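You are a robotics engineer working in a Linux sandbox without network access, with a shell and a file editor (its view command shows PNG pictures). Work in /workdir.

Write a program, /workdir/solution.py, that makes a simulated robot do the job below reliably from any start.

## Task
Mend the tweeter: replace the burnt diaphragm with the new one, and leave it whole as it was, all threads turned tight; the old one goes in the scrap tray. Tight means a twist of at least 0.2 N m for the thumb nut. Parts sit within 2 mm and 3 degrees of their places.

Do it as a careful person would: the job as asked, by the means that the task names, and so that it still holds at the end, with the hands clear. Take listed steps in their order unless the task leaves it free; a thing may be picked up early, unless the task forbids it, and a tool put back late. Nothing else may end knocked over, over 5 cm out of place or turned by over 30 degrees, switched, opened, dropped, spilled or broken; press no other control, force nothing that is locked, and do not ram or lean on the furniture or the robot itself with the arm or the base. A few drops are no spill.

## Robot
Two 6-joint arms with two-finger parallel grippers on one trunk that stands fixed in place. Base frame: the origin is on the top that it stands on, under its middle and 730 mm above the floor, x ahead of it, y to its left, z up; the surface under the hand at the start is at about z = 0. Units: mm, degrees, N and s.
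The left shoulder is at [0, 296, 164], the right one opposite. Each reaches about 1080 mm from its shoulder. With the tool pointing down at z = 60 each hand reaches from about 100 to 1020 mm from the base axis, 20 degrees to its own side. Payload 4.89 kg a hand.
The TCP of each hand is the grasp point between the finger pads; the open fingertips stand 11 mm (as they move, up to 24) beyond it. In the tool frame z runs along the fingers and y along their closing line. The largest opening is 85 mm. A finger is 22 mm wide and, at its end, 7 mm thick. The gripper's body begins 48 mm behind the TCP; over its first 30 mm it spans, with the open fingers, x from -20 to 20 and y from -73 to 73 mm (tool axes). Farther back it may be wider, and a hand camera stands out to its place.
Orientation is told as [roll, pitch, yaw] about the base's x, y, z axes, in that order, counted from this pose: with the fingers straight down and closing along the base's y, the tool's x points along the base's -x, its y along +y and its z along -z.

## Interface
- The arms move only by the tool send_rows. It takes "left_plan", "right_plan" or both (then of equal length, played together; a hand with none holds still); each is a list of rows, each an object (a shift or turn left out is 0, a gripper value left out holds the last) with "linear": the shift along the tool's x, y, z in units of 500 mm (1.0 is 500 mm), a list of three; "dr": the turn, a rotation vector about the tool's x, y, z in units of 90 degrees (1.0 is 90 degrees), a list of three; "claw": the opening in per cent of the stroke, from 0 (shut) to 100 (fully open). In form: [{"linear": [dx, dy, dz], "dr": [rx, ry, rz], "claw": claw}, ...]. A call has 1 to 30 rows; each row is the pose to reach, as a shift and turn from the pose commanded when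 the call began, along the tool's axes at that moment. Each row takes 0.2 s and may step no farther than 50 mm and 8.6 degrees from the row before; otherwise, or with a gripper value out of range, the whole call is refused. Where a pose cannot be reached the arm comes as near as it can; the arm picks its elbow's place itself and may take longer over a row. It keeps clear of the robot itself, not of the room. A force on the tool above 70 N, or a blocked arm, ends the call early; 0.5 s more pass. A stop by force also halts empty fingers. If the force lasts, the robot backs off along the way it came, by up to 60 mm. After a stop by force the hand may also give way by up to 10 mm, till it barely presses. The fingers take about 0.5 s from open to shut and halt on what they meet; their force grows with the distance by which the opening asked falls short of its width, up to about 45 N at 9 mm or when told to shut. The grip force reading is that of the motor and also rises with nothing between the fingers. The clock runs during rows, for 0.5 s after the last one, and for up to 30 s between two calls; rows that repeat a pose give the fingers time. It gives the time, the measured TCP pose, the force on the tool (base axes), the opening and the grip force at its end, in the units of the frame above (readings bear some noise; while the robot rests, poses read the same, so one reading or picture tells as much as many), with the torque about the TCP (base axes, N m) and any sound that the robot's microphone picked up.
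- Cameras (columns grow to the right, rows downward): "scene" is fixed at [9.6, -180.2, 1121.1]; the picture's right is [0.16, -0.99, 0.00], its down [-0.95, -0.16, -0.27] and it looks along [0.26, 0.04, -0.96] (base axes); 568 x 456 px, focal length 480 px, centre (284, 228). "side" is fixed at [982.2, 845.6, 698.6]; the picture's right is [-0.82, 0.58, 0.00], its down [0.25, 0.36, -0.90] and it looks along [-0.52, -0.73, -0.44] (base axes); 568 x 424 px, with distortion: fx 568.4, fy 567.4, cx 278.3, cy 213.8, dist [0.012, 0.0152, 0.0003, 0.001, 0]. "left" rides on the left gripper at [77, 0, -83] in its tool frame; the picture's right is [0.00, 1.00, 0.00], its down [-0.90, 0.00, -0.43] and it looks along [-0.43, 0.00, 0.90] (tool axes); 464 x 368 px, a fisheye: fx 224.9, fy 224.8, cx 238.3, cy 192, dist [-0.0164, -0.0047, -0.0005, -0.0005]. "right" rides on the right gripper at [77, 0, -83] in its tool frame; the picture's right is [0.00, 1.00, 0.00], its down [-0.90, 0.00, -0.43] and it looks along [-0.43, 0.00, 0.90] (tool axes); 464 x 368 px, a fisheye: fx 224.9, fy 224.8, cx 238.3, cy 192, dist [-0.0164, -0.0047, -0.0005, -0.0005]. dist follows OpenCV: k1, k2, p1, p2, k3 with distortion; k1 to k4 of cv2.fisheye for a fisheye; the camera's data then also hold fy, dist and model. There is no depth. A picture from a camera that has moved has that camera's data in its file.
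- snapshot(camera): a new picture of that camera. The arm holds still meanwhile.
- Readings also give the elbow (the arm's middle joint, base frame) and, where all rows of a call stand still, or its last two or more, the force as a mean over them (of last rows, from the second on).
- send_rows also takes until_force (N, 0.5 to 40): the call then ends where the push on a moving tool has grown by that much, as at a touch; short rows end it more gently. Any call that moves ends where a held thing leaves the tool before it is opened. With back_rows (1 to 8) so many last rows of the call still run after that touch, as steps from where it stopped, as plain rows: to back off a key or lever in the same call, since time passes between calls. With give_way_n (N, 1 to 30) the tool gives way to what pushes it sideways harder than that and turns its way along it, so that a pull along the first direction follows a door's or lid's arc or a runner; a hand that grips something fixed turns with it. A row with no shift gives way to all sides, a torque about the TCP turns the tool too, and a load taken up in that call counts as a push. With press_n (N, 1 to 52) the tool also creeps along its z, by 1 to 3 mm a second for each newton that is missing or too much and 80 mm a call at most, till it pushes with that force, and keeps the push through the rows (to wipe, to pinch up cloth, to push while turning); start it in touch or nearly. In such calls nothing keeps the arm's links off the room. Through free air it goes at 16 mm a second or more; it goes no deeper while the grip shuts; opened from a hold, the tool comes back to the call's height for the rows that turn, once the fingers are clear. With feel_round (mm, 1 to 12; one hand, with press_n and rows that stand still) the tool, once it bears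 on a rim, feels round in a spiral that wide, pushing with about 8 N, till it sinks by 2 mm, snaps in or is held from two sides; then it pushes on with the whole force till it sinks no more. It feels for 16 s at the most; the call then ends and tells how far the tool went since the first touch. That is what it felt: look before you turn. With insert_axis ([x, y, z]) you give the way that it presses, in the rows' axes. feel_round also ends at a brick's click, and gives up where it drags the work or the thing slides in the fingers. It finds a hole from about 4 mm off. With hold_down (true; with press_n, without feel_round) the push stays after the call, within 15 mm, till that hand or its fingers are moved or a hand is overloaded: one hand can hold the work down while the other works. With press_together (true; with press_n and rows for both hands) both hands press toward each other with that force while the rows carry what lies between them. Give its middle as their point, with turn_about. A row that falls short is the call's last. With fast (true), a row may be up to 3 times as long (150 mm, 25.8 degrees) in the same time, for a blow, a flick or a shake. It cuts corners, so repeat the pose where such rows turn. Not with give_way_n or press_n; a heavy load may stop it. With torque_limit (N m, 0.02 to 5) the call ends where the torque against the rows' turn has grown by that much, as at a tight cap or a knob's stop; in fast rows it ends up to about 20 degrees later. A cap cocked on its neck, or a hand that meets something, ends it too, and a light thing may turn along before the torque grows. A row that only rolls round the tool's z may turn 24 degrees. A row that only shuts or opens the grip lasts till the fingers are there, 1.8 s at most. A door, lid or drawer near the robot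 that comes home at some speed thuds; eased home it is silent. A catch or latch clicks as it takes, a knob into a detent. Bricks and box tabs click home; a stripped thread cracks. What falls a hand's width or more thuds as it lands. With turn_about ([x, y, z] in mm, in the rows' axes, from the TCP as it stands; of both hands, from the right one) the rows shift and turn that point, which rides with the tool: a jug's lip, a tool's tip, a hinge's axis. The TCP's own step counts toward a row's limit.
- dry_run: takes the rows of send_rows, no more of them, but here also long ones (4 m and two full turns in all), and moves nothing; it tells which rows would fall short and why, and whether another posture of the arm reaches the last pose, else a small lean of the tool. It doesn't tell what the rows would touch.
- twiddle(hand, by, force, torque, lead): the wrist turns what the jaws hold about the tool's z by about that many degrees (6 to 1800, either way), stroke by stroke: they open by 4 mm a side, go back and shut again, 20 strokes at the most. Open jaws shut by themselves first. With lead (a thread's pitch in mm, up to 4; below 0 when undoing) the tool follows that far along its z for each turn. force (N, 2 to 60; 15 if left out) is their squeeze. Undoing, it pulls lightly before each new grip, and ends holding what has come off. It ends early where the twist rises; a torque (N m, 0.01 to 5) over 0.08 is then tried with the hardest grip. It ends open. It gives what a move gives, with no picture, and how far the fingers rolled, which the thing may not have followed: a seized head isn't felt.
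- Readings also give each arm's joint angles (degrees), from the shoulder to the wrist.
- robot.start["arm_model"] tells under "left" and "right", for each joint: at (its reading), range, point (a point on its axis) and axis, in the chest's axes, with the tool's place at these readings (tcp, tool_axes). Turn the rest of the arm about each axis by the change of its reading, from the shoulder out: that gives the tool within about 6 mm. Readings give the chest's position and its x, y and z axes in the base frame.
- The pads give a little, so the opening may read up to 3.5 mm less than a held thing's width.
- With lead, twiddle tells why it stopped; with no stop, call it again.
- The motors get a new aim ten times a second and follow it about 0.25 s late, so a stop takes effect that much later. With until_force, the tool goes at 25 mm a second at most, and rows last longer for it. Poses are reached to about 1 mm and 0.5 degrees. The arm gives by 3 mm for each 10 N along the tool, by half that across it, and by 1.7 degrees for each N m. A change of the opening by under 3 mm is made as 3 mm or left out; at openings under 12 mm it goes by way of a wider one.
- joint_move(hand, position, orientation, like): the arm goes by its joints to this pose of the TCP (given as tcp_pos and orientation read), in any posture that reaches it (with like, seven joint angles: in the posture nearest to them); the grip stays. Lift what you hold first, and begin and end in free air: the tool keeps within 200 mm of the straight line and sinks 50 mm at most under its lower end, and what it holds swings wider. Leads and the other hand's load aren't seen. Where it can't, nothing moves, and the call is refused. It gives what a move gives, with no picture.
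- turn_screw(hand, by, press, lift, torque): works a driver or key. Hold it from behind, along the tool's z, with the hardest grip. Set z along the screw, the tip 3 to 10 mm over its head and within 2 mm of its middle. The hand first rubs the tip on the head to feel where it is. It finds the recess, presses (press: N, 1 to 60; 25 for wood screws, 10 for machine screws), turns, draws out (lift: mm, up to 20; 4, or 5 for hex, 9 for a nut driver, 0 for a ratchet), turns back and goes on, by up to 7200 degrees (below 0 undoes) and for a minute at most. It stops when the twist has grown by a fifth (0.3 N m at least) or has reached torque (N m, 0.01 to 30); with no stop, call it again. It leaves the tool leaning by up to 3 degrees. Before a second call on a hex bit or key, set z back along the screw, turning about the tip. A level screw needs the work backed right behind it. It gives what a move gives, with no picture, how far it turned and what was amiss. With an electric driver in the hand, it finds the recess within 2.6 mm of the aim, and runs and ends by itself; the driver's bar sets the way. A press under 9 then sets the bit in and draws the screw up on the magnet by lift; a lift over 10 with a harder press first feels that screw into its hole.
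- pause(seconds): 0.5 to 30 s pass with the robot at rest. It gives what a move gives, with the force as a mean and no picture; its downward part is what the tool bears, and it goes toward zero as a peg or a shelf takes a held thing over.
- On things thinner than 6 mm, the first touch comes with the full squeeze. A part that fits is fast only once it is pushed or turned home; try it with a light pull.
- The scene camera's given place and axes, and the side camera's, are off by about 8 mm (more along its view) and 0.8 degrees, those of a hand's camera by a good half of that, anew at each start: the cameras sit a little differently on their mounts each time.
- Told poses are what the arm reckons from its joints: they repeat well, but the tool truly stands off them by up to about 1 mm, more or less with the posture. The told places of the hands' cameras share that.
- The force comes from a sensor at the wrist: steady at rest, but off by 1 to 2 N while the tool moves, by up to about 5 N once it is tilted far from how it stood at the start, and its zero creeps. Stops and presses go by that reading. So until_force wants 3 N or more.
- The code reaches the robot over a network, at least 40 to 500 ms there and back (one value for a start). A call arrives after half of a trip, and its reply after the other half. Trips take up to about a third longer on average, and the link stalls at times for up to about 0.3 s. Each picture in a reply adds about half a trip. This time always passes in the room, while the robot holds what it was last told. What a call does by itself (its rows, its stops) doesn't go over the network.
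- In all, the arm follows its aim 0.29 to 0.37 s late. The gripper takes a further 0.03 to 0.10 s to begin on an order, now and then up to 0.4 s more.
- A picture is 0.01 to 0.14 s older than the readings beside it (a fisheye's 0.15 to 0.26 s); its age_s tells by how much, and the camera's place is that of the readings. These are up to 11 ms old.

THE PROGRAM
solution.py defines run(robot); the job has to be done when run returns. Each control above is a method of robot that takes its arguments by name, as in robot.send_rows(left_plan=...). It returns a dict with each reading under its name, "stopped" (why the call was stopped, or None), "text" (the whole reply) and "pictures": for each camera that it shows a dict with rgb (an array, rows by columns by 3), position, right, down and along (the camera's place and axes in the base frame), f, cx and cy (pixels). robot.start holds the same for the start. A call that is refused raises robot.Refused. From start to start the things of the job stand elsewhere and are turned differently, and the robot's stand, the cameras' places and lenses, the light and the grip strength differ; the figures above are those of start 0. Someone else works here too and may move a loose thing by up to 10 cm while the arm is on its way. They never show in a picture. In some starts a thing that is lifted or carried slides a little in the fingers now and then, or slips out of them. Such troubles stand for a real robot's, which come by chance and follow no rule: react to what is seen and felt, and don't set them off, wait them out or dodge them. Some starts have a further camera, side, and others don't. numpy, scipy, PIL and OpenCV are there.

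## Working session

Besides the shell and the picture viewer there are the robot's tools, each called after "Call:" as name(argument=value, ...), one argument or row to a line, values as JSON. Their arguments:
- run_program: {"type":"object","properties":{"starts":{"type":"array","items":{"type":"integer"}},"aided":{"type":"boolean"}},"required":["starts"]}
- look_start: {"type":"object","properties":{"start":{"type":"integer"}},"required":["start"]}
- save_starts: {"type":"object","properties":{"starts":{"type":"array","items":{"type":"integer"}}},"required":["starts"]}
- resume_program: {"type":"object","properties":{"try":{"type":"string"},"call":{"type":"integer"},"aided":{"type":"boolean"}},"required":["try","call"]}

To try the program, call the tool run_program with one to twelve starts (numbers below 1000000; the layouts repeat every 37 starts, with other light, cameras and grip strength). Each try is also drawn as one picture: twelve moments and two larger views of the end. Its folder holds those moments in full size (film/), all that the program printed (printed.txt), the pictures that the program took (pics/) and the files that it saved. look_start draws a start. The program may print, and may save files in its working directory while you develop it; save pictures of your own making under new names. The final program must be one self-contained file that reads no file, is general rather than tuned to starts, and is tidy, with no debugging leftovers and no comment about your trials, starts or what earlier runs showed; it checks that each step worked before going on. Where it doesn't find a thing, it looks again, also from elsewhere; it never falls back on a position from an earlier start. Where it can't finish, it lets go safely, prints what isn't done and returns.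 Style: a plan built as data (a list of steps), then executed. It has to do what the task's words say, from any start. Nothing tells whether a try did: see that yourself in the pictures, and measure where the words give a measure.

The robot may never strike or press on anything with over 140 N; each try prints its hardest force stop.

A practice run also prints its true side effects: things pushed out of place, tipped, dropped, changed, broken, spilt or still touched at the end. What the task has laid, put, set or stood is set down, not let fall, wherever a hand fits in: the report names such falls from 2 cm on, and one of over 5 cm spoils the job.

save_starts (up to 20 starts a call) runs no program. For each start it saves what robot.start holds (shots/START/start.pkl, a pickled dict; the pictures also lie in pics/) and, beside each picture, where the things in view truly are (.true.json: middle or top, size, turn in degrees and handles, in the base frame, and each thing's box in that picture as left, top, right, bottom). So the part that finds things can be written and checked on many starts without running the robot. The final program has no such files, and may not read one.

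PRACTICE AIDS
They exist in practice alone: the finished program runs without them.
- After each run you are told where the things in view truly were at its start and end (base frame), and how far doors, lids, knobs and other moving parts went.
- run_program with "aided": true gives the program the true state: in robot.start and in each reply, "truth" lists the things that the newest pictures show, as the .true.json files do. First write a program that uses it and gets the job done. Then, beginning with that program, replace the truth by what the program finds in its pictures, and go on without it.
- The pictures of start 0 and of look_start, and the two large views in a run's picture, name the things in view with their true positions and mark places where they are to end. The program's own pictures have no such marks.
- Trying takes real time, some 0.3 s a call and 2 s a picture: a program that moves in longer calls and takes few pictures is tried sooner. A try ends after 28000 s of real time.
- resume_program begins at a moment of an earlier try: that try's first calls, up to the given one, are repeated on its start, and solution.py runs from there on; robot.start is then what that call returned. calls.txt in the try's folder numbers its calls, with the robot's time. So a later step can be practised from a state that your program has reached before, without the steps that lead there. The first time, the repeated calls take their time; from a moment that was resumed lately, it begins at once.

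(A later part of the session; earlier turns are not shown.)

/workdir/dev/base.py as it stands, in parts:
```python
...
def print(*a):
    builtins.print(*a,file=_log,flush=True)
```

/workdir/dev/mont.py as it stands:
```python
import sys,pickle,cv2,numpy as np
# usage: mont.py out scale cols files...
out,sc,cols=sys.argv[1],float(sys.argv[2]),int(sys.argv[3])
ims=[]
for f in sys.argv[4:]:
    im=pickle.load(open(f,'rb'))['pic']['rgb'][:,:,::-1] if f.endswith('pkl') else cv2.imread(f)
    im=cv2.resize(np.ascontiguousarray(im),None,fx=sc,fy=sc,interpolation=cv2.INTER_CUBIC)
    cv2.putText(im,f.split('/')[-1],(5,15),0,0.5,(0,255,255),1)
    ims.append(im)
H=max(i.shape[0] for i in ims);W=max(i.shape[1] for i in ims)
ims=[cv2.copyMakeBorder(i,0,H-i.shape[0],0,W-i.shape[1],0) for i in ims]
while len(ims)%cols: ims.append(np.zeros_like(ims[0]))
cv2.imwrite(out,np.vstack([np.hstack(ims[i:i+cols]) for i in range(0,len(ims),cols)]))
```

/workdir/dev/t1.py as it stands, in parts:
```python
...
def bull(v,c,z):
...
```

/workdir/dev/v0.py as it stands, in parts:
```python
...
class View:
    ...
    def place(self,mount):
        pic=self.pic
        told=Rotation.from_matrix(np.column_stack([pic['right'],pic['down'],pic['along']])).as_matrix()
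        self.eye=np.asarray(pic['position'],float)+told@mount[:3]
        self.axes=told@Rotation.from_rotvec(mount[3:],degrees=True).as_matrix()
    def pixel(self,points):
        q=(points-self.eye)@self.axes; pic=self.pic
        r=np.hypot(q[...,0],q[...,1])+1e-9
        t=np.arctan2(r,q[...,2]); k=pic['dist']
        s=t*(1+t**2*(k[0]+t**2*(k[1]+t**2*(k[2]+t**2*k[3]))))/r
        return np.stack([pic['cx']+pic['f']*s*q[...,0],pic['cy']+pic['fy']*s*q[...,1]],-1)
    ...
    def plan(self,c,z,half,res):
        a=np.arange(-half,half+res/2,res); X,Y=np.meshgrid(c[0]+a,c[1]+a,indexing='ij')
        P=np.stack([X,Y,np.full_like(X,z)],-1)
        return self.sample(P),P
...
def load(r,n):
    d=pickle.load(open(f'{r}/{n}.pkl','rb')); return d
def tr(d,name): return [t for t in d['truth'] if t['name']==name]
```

```bash
cd /workdir; ls runs/008_start0 runs/009_start0 runs/010_start0 runs/011_start0 | head -150; r=runs/015_start69; python3 dev/mont.py v/m1.png 1 4 $r/survey0.pkl $r/survey1.pkl $r/c0.pkl $r/c1.pkl $r/c4.pkl $r/c5.pkl $r/d0.pkl $r/d1.pkl $r/d2.pkl $r/d3.pkl $r/s0.pkl $r/s1.pkl
```

```text
runs/008_start0:
calls.txt
cover0.pkl
cover1.pkl
cover2.pkl
cover3.pkl
cover4.pkl
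cover4side.pkl
cover5.pkl
film
film.png
in0.pkl
in1.pkl
in2.pkl
in3.pkl
log.txt
na_held.pkl
na_set.pkl
nb_held.pkl
nb_set.pkl
nc_held.pkl
nc_set.pkl
pics
printed.txt
solution.py
stud_a.pkl

runs/009_start0:
calls.txt
d0.pkl
d1.pkl
d2.pkl
d3.pkl
film
film.png
log.txt
o0.pkl
o1.pkl
o2.pkl
o3.pkl
o4.pkl
pics
printed.txt
r0.pkl
r1.pkl
r2.pkl
r3.pkl
r4.pkl
seat0.pkl
seat1.pkl
seat2.pkl
seat3.pkl
solution.py

runs/010_start0:
calls.txt
cov_h0.pkl
cov_h1.pkl
cov_h2.pkl
cov_t0.pkl
cov_t1.pkl
cseat.pkl
dseat.pkl
film
film.png
log.txt
nut_h.pkl
nut_h2.pkl
nut_t.pkl
pics
printed.txt
rh.pkl
rseat.pkl
solution.py

runs/011_start0:
calls.txt
cseat.pkl
dseat.pkl
film
film.png
log.txt
nut_h.pkl
pics
printed.txt
rh.pkl
rseat.pkl
solution.py
```

View /workdir/v/m1.png

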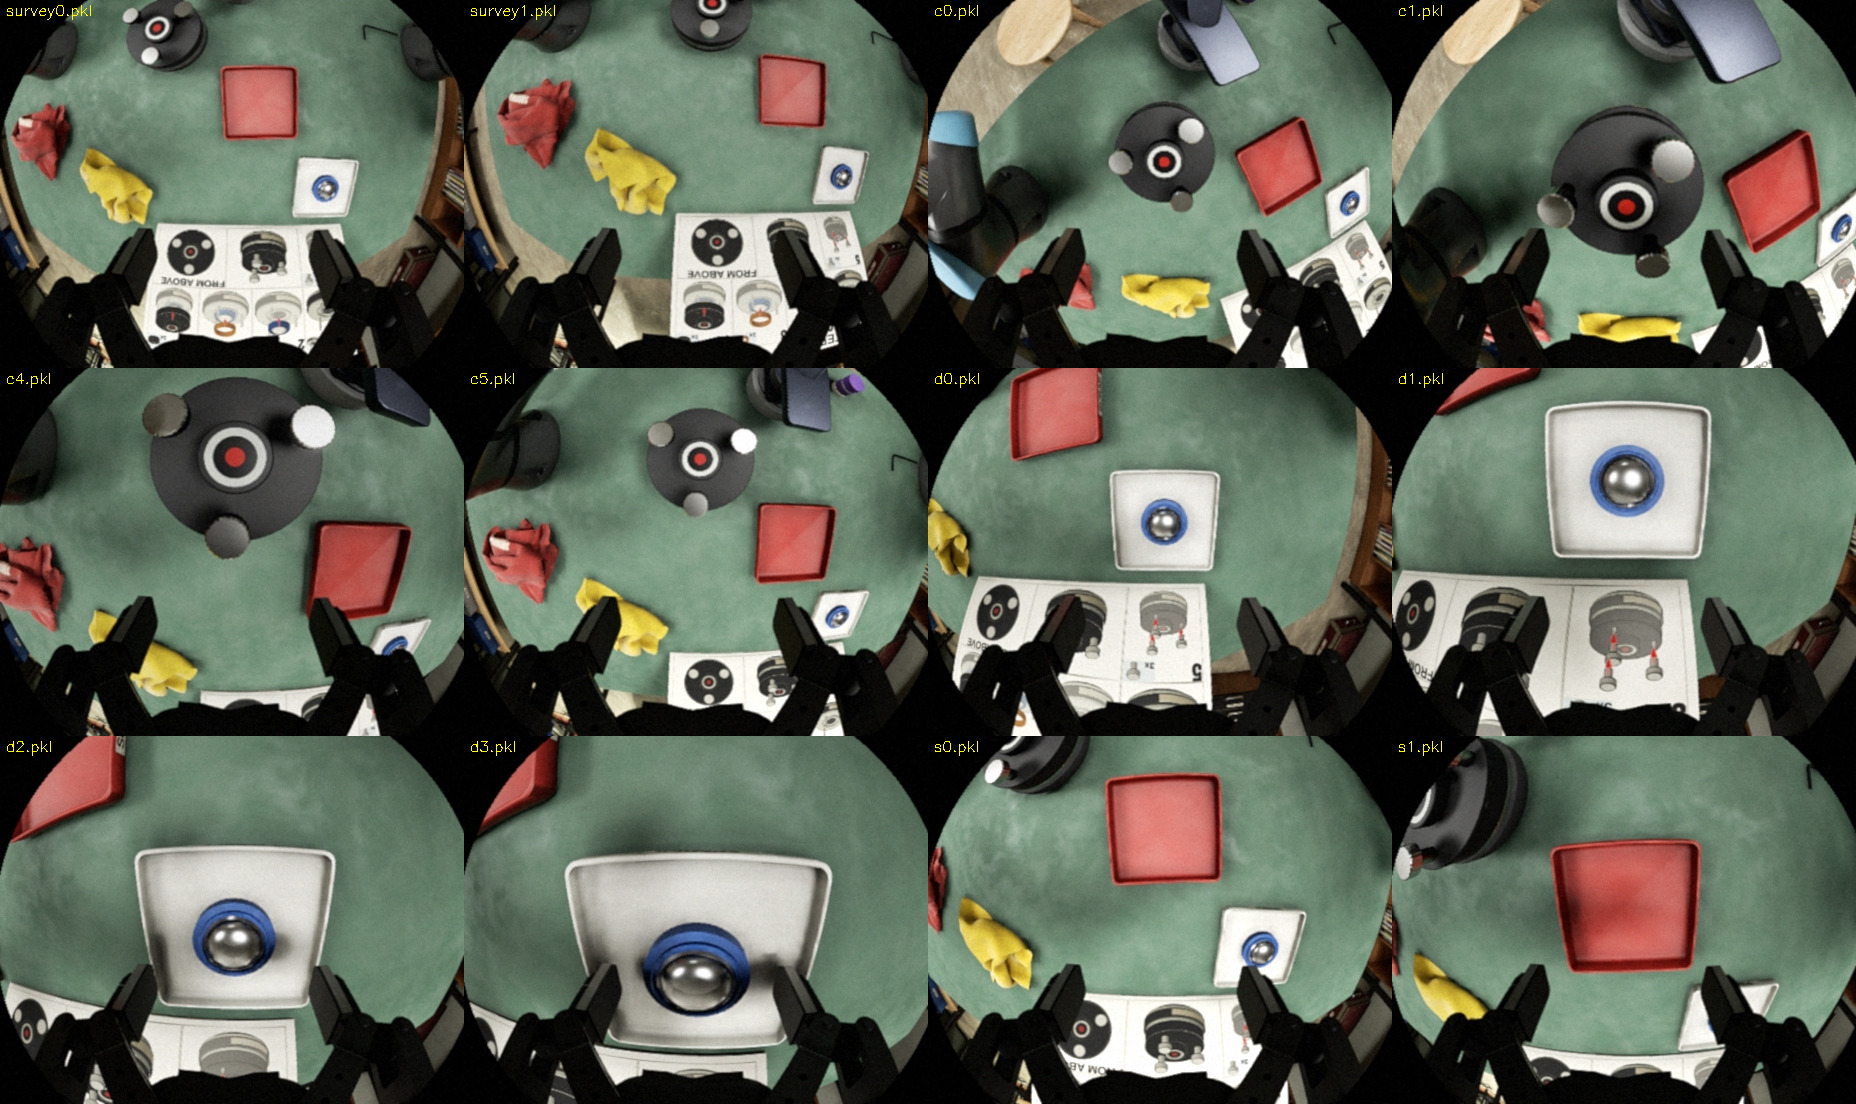

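View /workdir/start0/pics/000_scene.png

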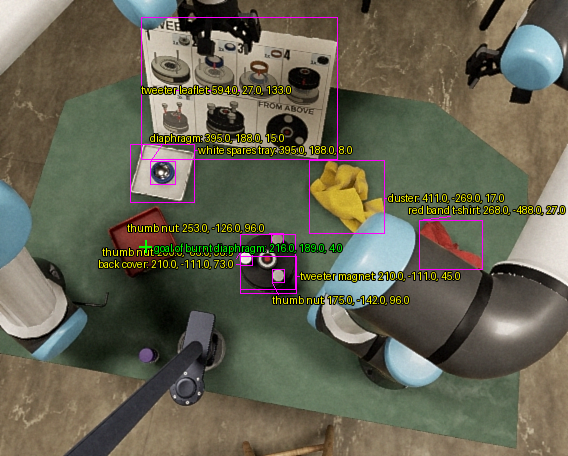

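```bash
cd /workdir; a=runs/008_start0; b=runs/009_start0; c=runs/010_start0; python3 dev/mont.py v/m1.png 1 4 $a/na_held.pkl $a/na_set.pkl $a/stud_a.pkl $a/cover0.pkl $a/cover1.pkl $a/cover2.pkl $a/cover3.pkl $a/cover5.pkl $a/in0.pkl $a/in1.pkl $a/in2.pkl $a/in3.pkl;  python3 dev/mont.py v/m2.png 1 4 $b/r0.pkl $b/r1.pkl $b/r2.pkl $b/r3.pkl $b/r4.pkl $b/o0.pkl $b/o1.pkl $b/o2.pkl $b/o3.pkl $b/o4.pkl $b/seat0.pkl $b/seat1.pkl $b/seat2.pkl $b/seat3.pkl $b/d2.pkl $b/d3.pkl; python3 dev/mont.py v/m3.png 1 4 $c/dseat.pkl $c/rh.pkl $c/rseat.pkl $c/cov_t0.pkl $c/cov_t1.pkl $c/cov_h0.pkl $c/cov_h1.pkl $c/cov_h2.pkl $c/cseat.pkl $c/nut_t.pkl $c/nut_h.pkl $c/nut_h2.pkl
```

```text
(no output)
```

View /workdir/v/m1.png

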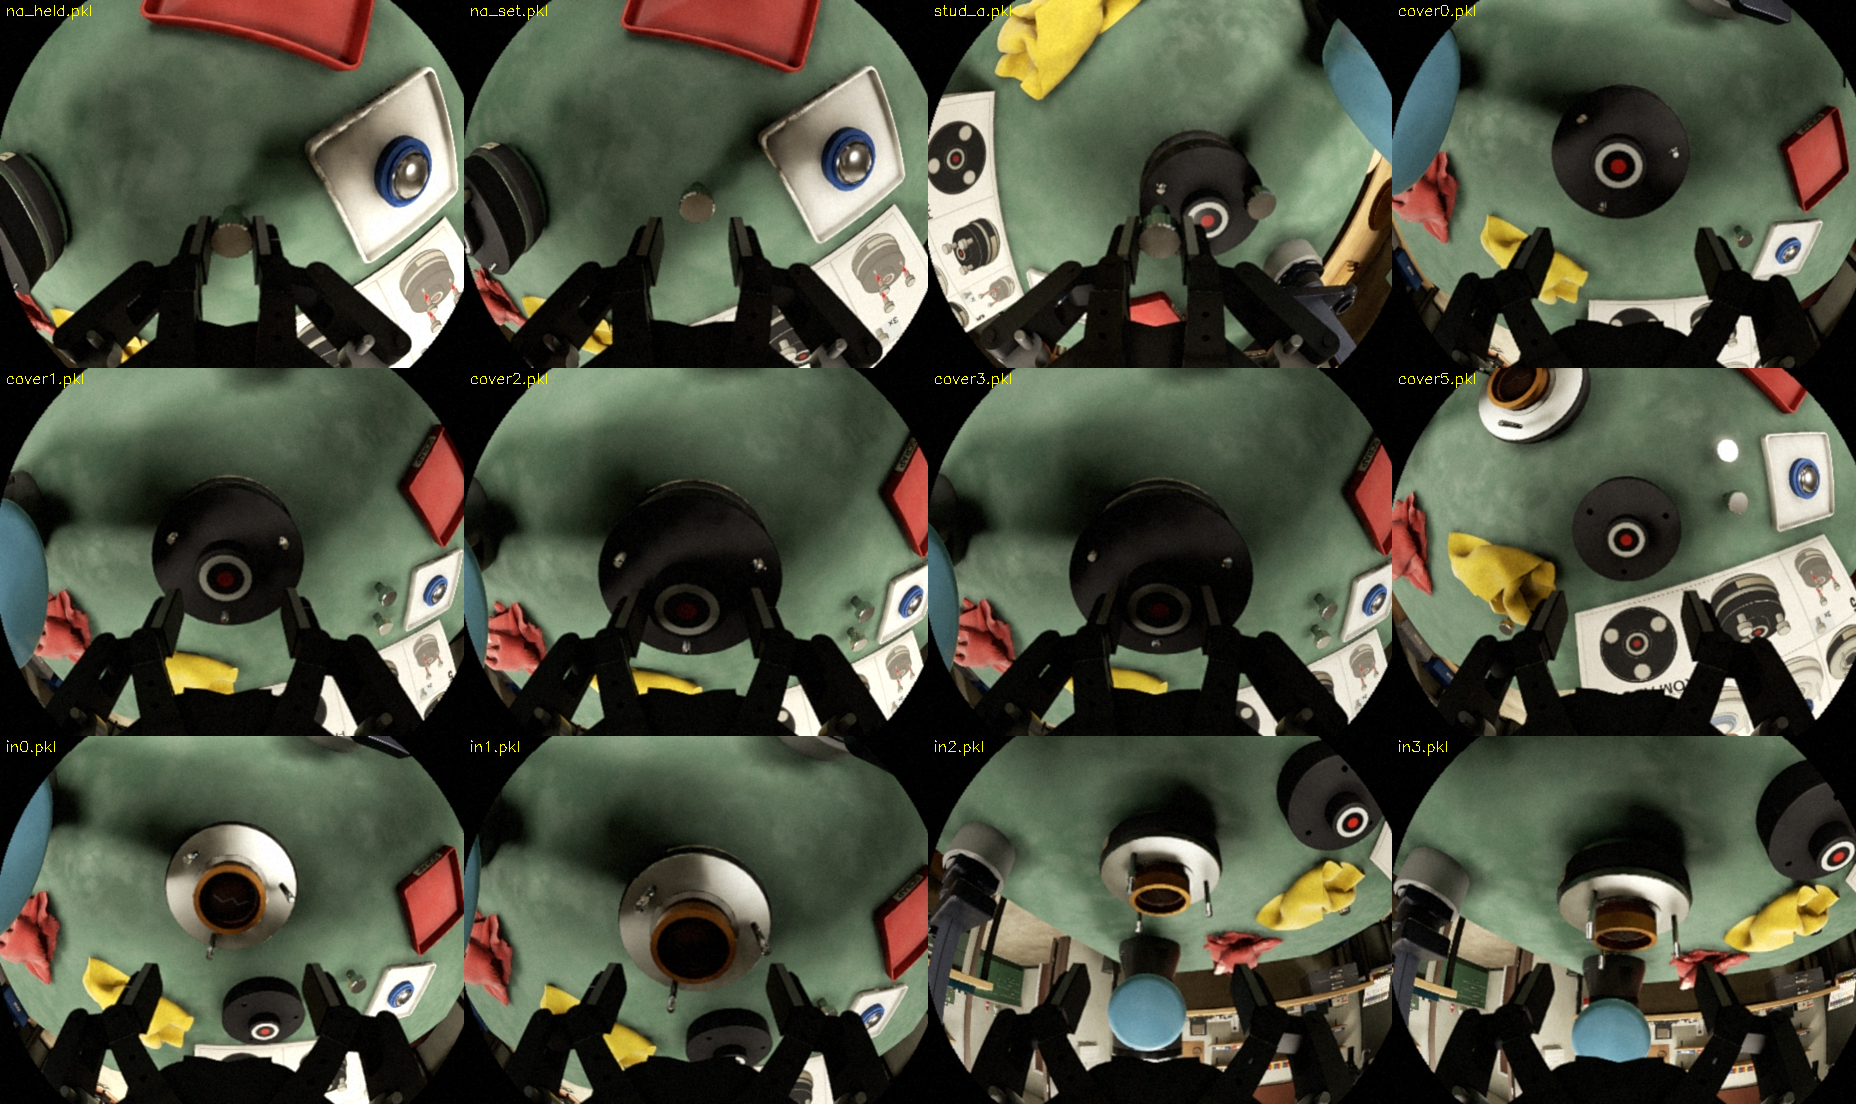

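View /workdir/v/m2.png

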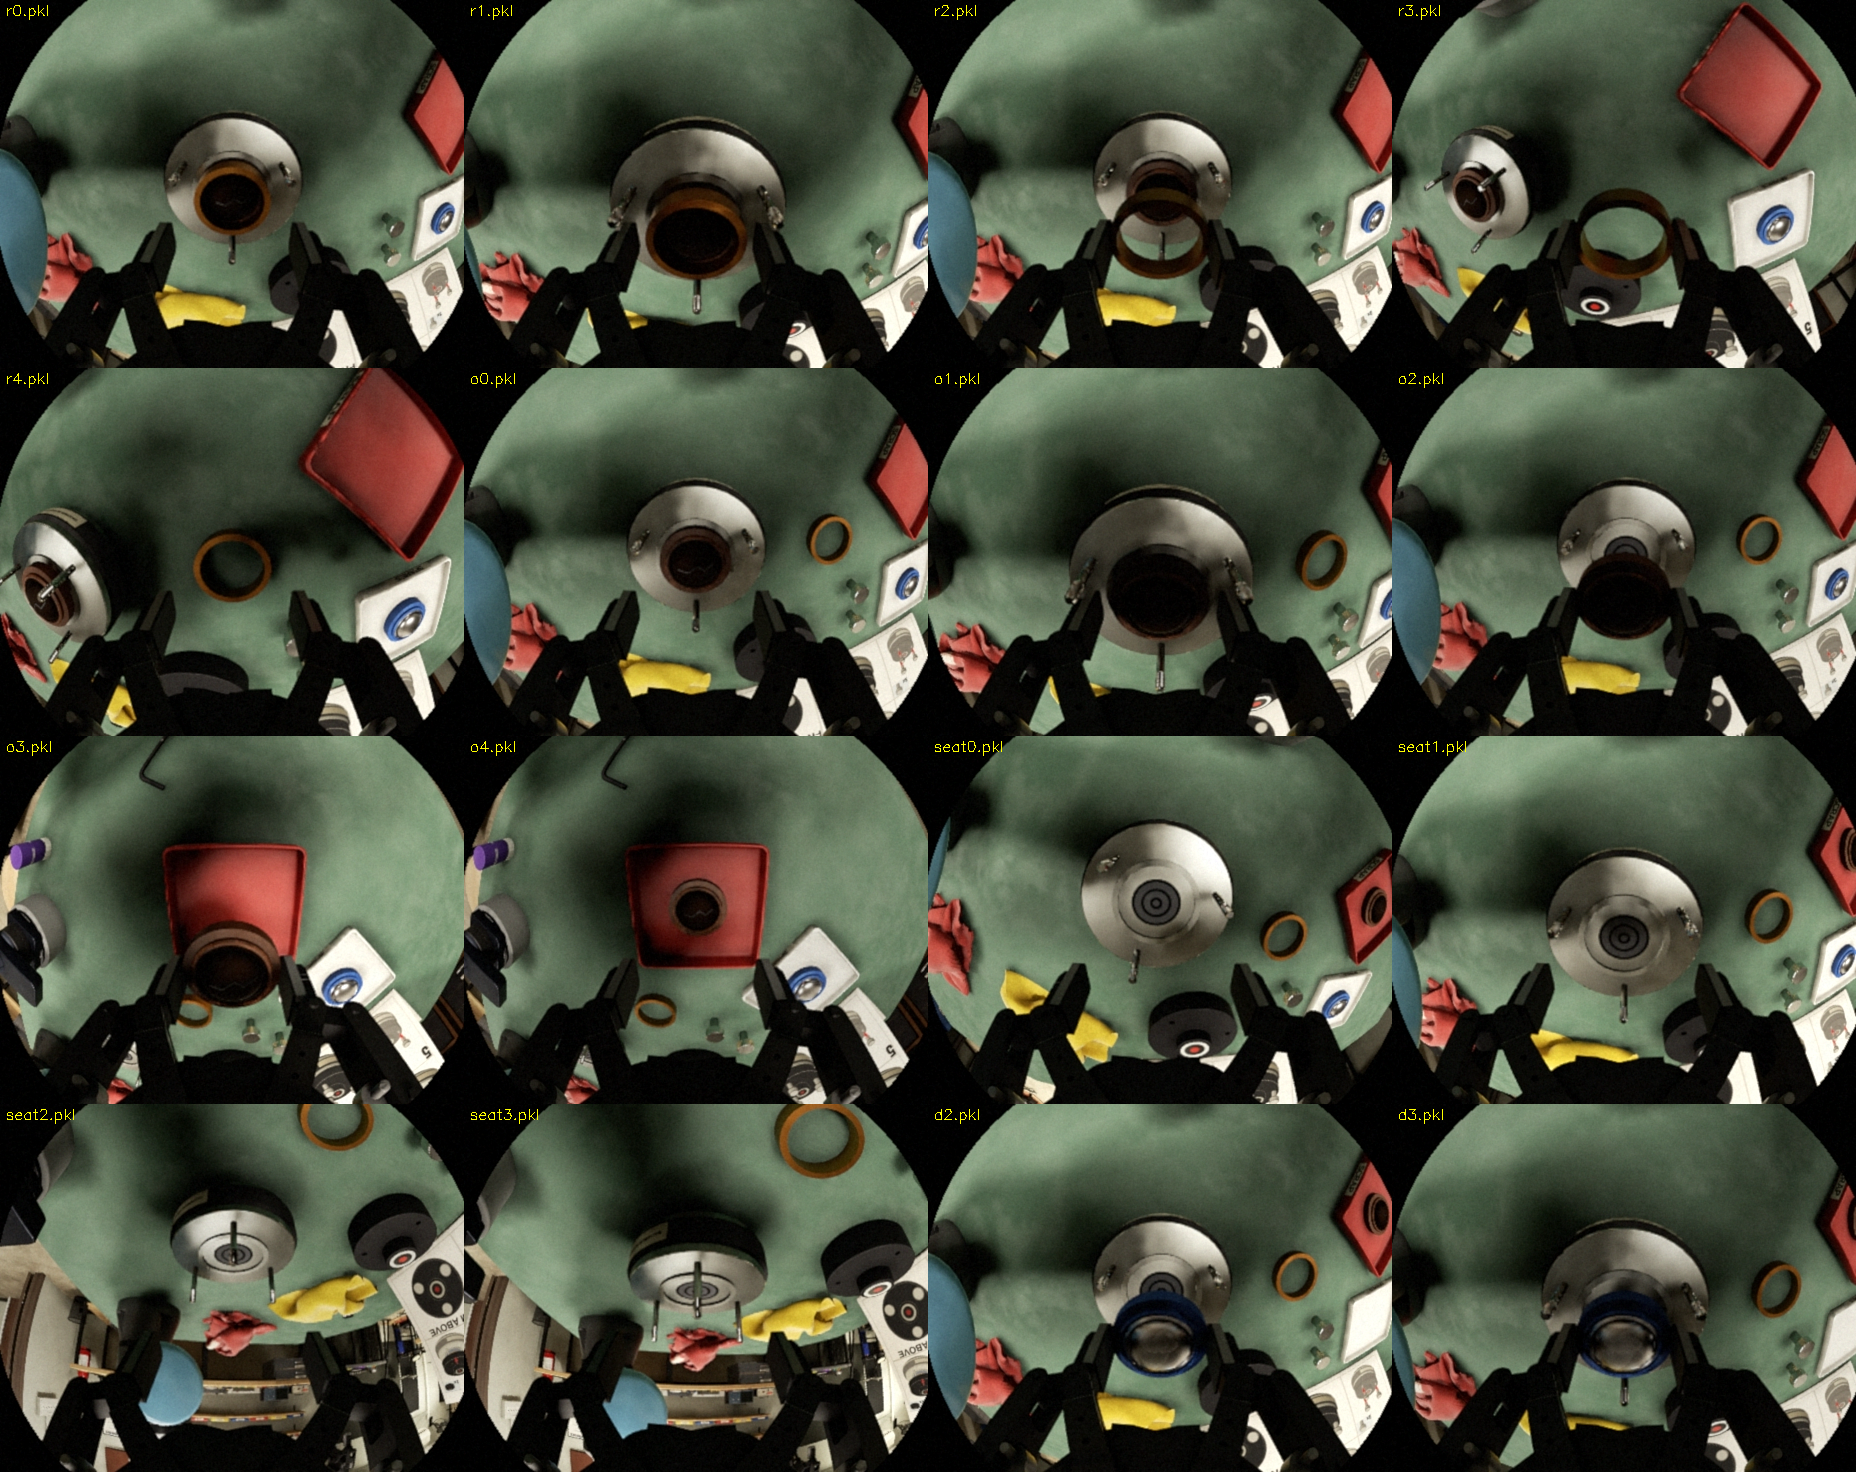

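View /workdir/v/m3.png

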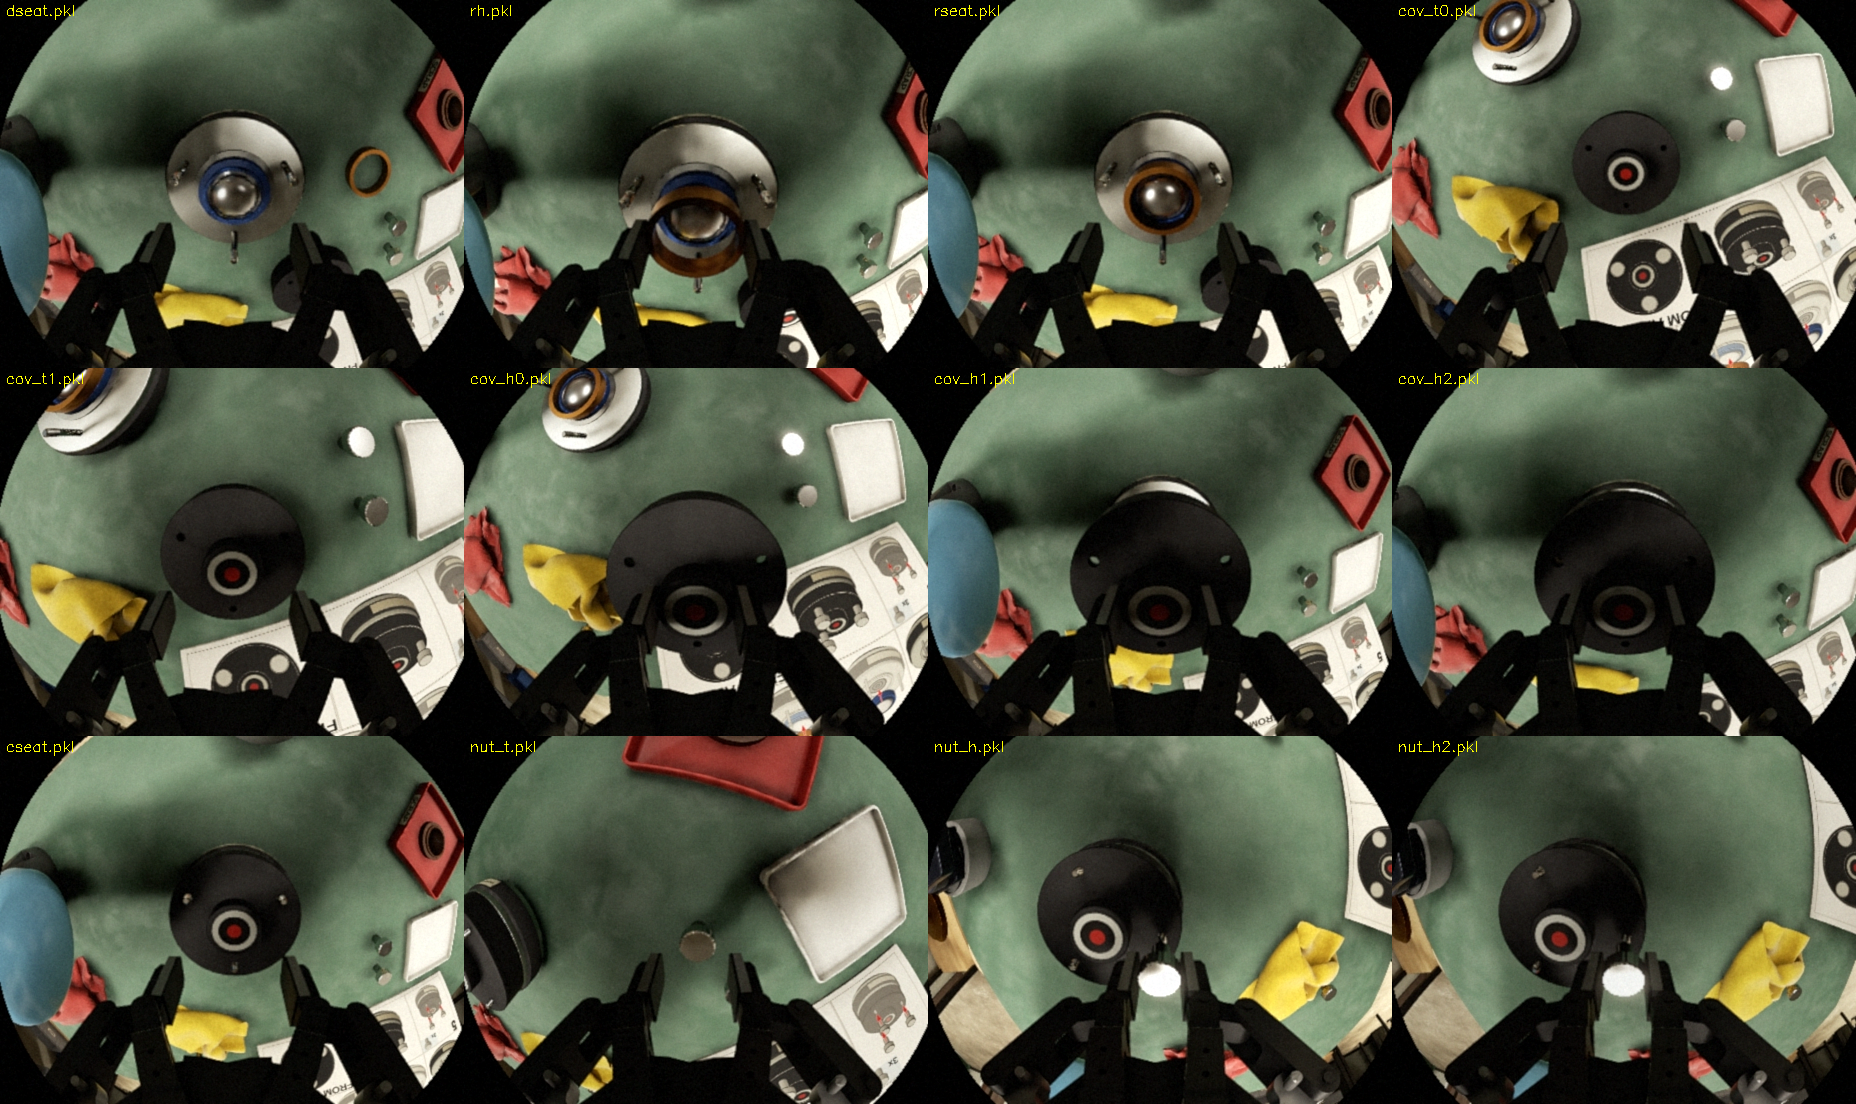

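```bash
cd /workdir; ls runs/013_start9 shots/9/pics; grep -n "nut \[" runs/015_start46/log.txt runs/015_start69/log.txt | cut -c1-400; python3 dev/mont.py v/m1.png 1.6 2 shots/9/pics/000_side.png shots/9/pics/000_scene.png runs/015_start46/c1.pkl runs/015_start46/c3.pkl
```

```text
runs/013_start9:
c0.pkl
c1.pkl
c2.pkl
c3.pkl
c4.pkl
c5.pkl
c6.pkl
c7.pkl
c8.pkl
calls.txt
d0.pkl
d1.pkl
d2.pkl
d3.pkl
film
film.png
log.txt
pics
printed.txt
s0.pkl
s1.pkl
scene.pkl
solution.py
survey0.pkl
survey1.pkl

shots/9/pics:
000_left.json
000_left.png
000_left.true.json
000_right.json
000_right.png
000_right.true.json
000_scene.json
000_scene.png
000_scene.true.json
000_side.json
000_side.png
000_side.true.json
runs/015_start46/log.txt:6:nut [185.58   7.05] right hand would fall short: row 8, 9, 10 (row 8: joint 6 at its end (1 is at the shoulder); short by 2.0 mm and 16.0 degrees; another posture of the arm reaches the last pose)
runs/015_start46/log.txt:7:nut [185.58   7.05] right hand would fall short: row 14, 15, 16, 17 (row 14: joint 6 at its end (1 is at the shoulder); short by 1.0 mm and 75.0 degrees; another posture of the arm reaches the last pose)
runs/015_start46/log.txt:8:nut [106.01   2.88] right hand would fall short: row 7, 8, 9, 10 (row 7: joint 6 at its end (1 is at the shoulder); short by 1.0 mm and 10.0 degrees; another posture of the arm reaches the last pose)
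runs/015_start46/log.txt:9:nut [106.01   2.88] right hand would fall short: row 14, 15, 16, 17 (row 14: joint 6 at its end (1 is at the shoulder); short by 2.0 mm and 85.0 degrees; another posture of the arm reaches the last pose)
runs/015_start46/log.txt:10:nut [149.41 -63.94] right hand would fall short: row 8, 9, 10 (row 8: joint 6 at its end (1 is at the shoulder); short by 1.0 mm and 14.0 degrees; another posture of the arm reaches the last pose)
runs/015_start46/log.txt:11:nut [149.41 -63.94] right hand would fall short: row 14, 15, 16, 17 (row 14: joint 6 at its end (1 is at the shoulder); short by 1.0 mm and 74.0 degrees; another posture of the arm reaches the last pose)
runs/015_start69/log.txt:6:nut [ 163.82 -118.01] right hand would fall short: row 8, 9, 10 (row 8: joint 6 at its end (1 is at the shoulder); short by 1.0 mm and 5.0 degrees; another posture of the arm reaches the last pose)
runs/015_start69/log.txt:7:nut [ 163.82 -118.01] right hand would fall short: row 14, 15, 16, 17 (row 14: joint 6 at its end (1 is at the shoulder); short by 1.0 mm and 66.0 degrees; another posture of the arm reaches the last pose)
runs/015_start69/log.txt:8:nut [ 98.56 -72.31] right hand would fall short: row 7, 8, 9, 10 (row 7: joint 6 at its end (1 is at the shoulder); short by 1.0 mm and 5.0 degrees; another posture of the arm reaches the last pose)
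runs/015_start69/log.txt:9:nut [ 98.56 -72.31] right hand would fall short: row 14, 15, 16, 17 (row 14: joint 6 at its end (1 is at the shoulder); short by 1.0 mm and 81.0 degrees; another posture of the arm reaches the last pose)
runs/015_start69/log.txt:10:nut [  91.62 -151.68] right hand would fall short: row 8, 9, 10 (row 8: joint 6 at its end (1 is at the shoulder); short by 1.0 mm and 13.0 degrees; another posture of the arm reaches the last pose)
runs/015_start69/log.txt:11:nut [  91.62 -151.68] right hand would fall short: row 14, 15, 16, 17 (row 14: joint 6 at its end (1 is at the shoulder); short by 1.0 mm and 72.0 degrees; another posture of the arm reaches the last pose)
```

View /workdir/v/m1.png

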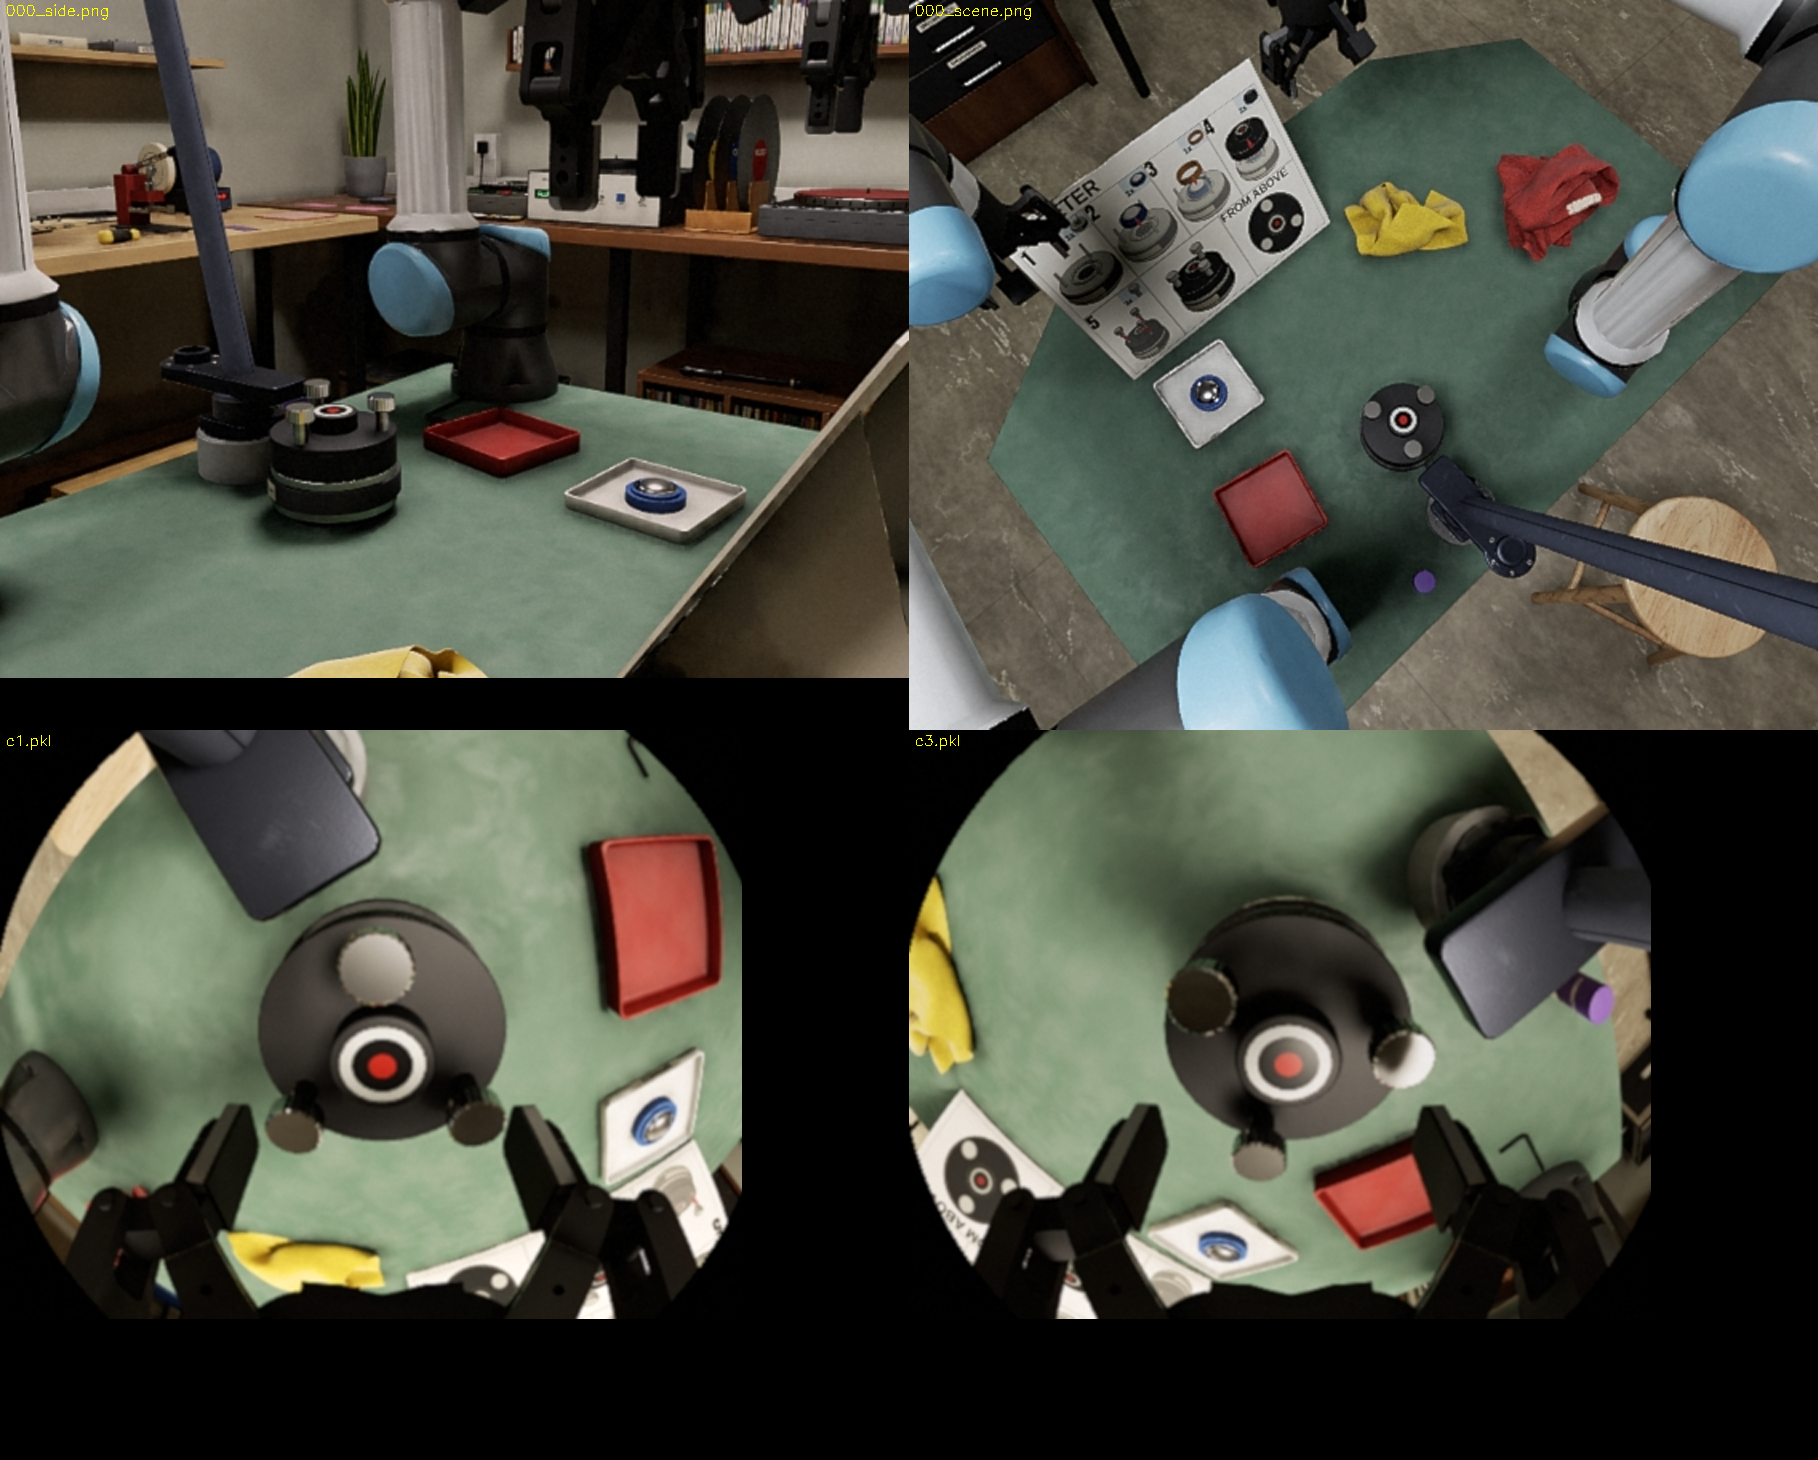

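```bash
cd /workdir; cat > dev/t5.py <<'E'
import sys; sys.path.insert(0,'dev')
from v0 import *
exec(open('dev/t1.py').read().split("for r in sorted")[0].split("\n",4)[4])
r='runs/015_start46'
vs=[];obs=[]
for k in range(9):
    d=load(r,f'c{k}'); v=View(d['pic']); c0=np.array(tr(d,'back cover')[0]['centre'][:2])
    c,sc,rm,ri,ro,e,uv=bull(v,c0,97)
    if sc>0.7: vs.append(v); obs.append(v.pixel(np.r_[c,97]))
def res(x):
    out=[]
    for v,uv in zip(vs,obs):
        v.place(x[:6]); out+=list(v.pixel(np.r_[x[6:8],97])-uv)
    return np.r_[np.array(out)/0.3,x[:3]/4,x[3:6]/0.5]
m=least_squares(res,np.r_[np.zeros(6),c0],loss='soft_l1').x[:6]
V=lambda n:View(load(r,n)['pic'],m)
a,b=V('c1'),V('c3')
def tri(pa,pb):
    s=least_squares(lambda X:np.r_[a.pixel(X)-pa,b.pixel(X)-pb],[70,0,100]); return s.x,s.fun
f=lambda x,y,o:np.array([(x-o)/1.6,(y-730)/1.6])
print(tri(f(255,925,0),f(1432,945,909)))
print(tri(f(384,850,0),f(1490,1042,909)))
rows=[]
for z in (100,110,120):
    rows.append(np.hstack([V(n).plan([40,0],z,100,0.5)[0] for n in('c0','c1','c3')]))
im=np.clip(np.vstack(rows),0,255).astype(np.uint8)[:,:,::-1].copy()
for i in range(3):
  for j in range(3):
    for x in (0,50,75,100):
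        cv2.line(im,(401*j,401*i+int((x+60)*2)),(401*j+400,401*i+int((x+60)*2)),(0,255,255),1)
cv2.imwrite('v/m1.png',im)
import json
for s in (9,0):
  d=pickle.load(open(f'shots/{s}/start.pkl','rb'))
  print({k:(v['position']) for k,v in d['pictures'].items()})
E
python3 dev/t5.py
```

```text
Traceback (most recent call last):
  File "/workdir/dev/t5.py", line 8, in <module>
    c,sc,rm,ri,ro,e,uv=bull(v,c0,97)
                       ~~~~^^^^^^^^^
  File "<string>", line 9, in bull
NameError: name 'gaussian_filter1d' is not defined
```

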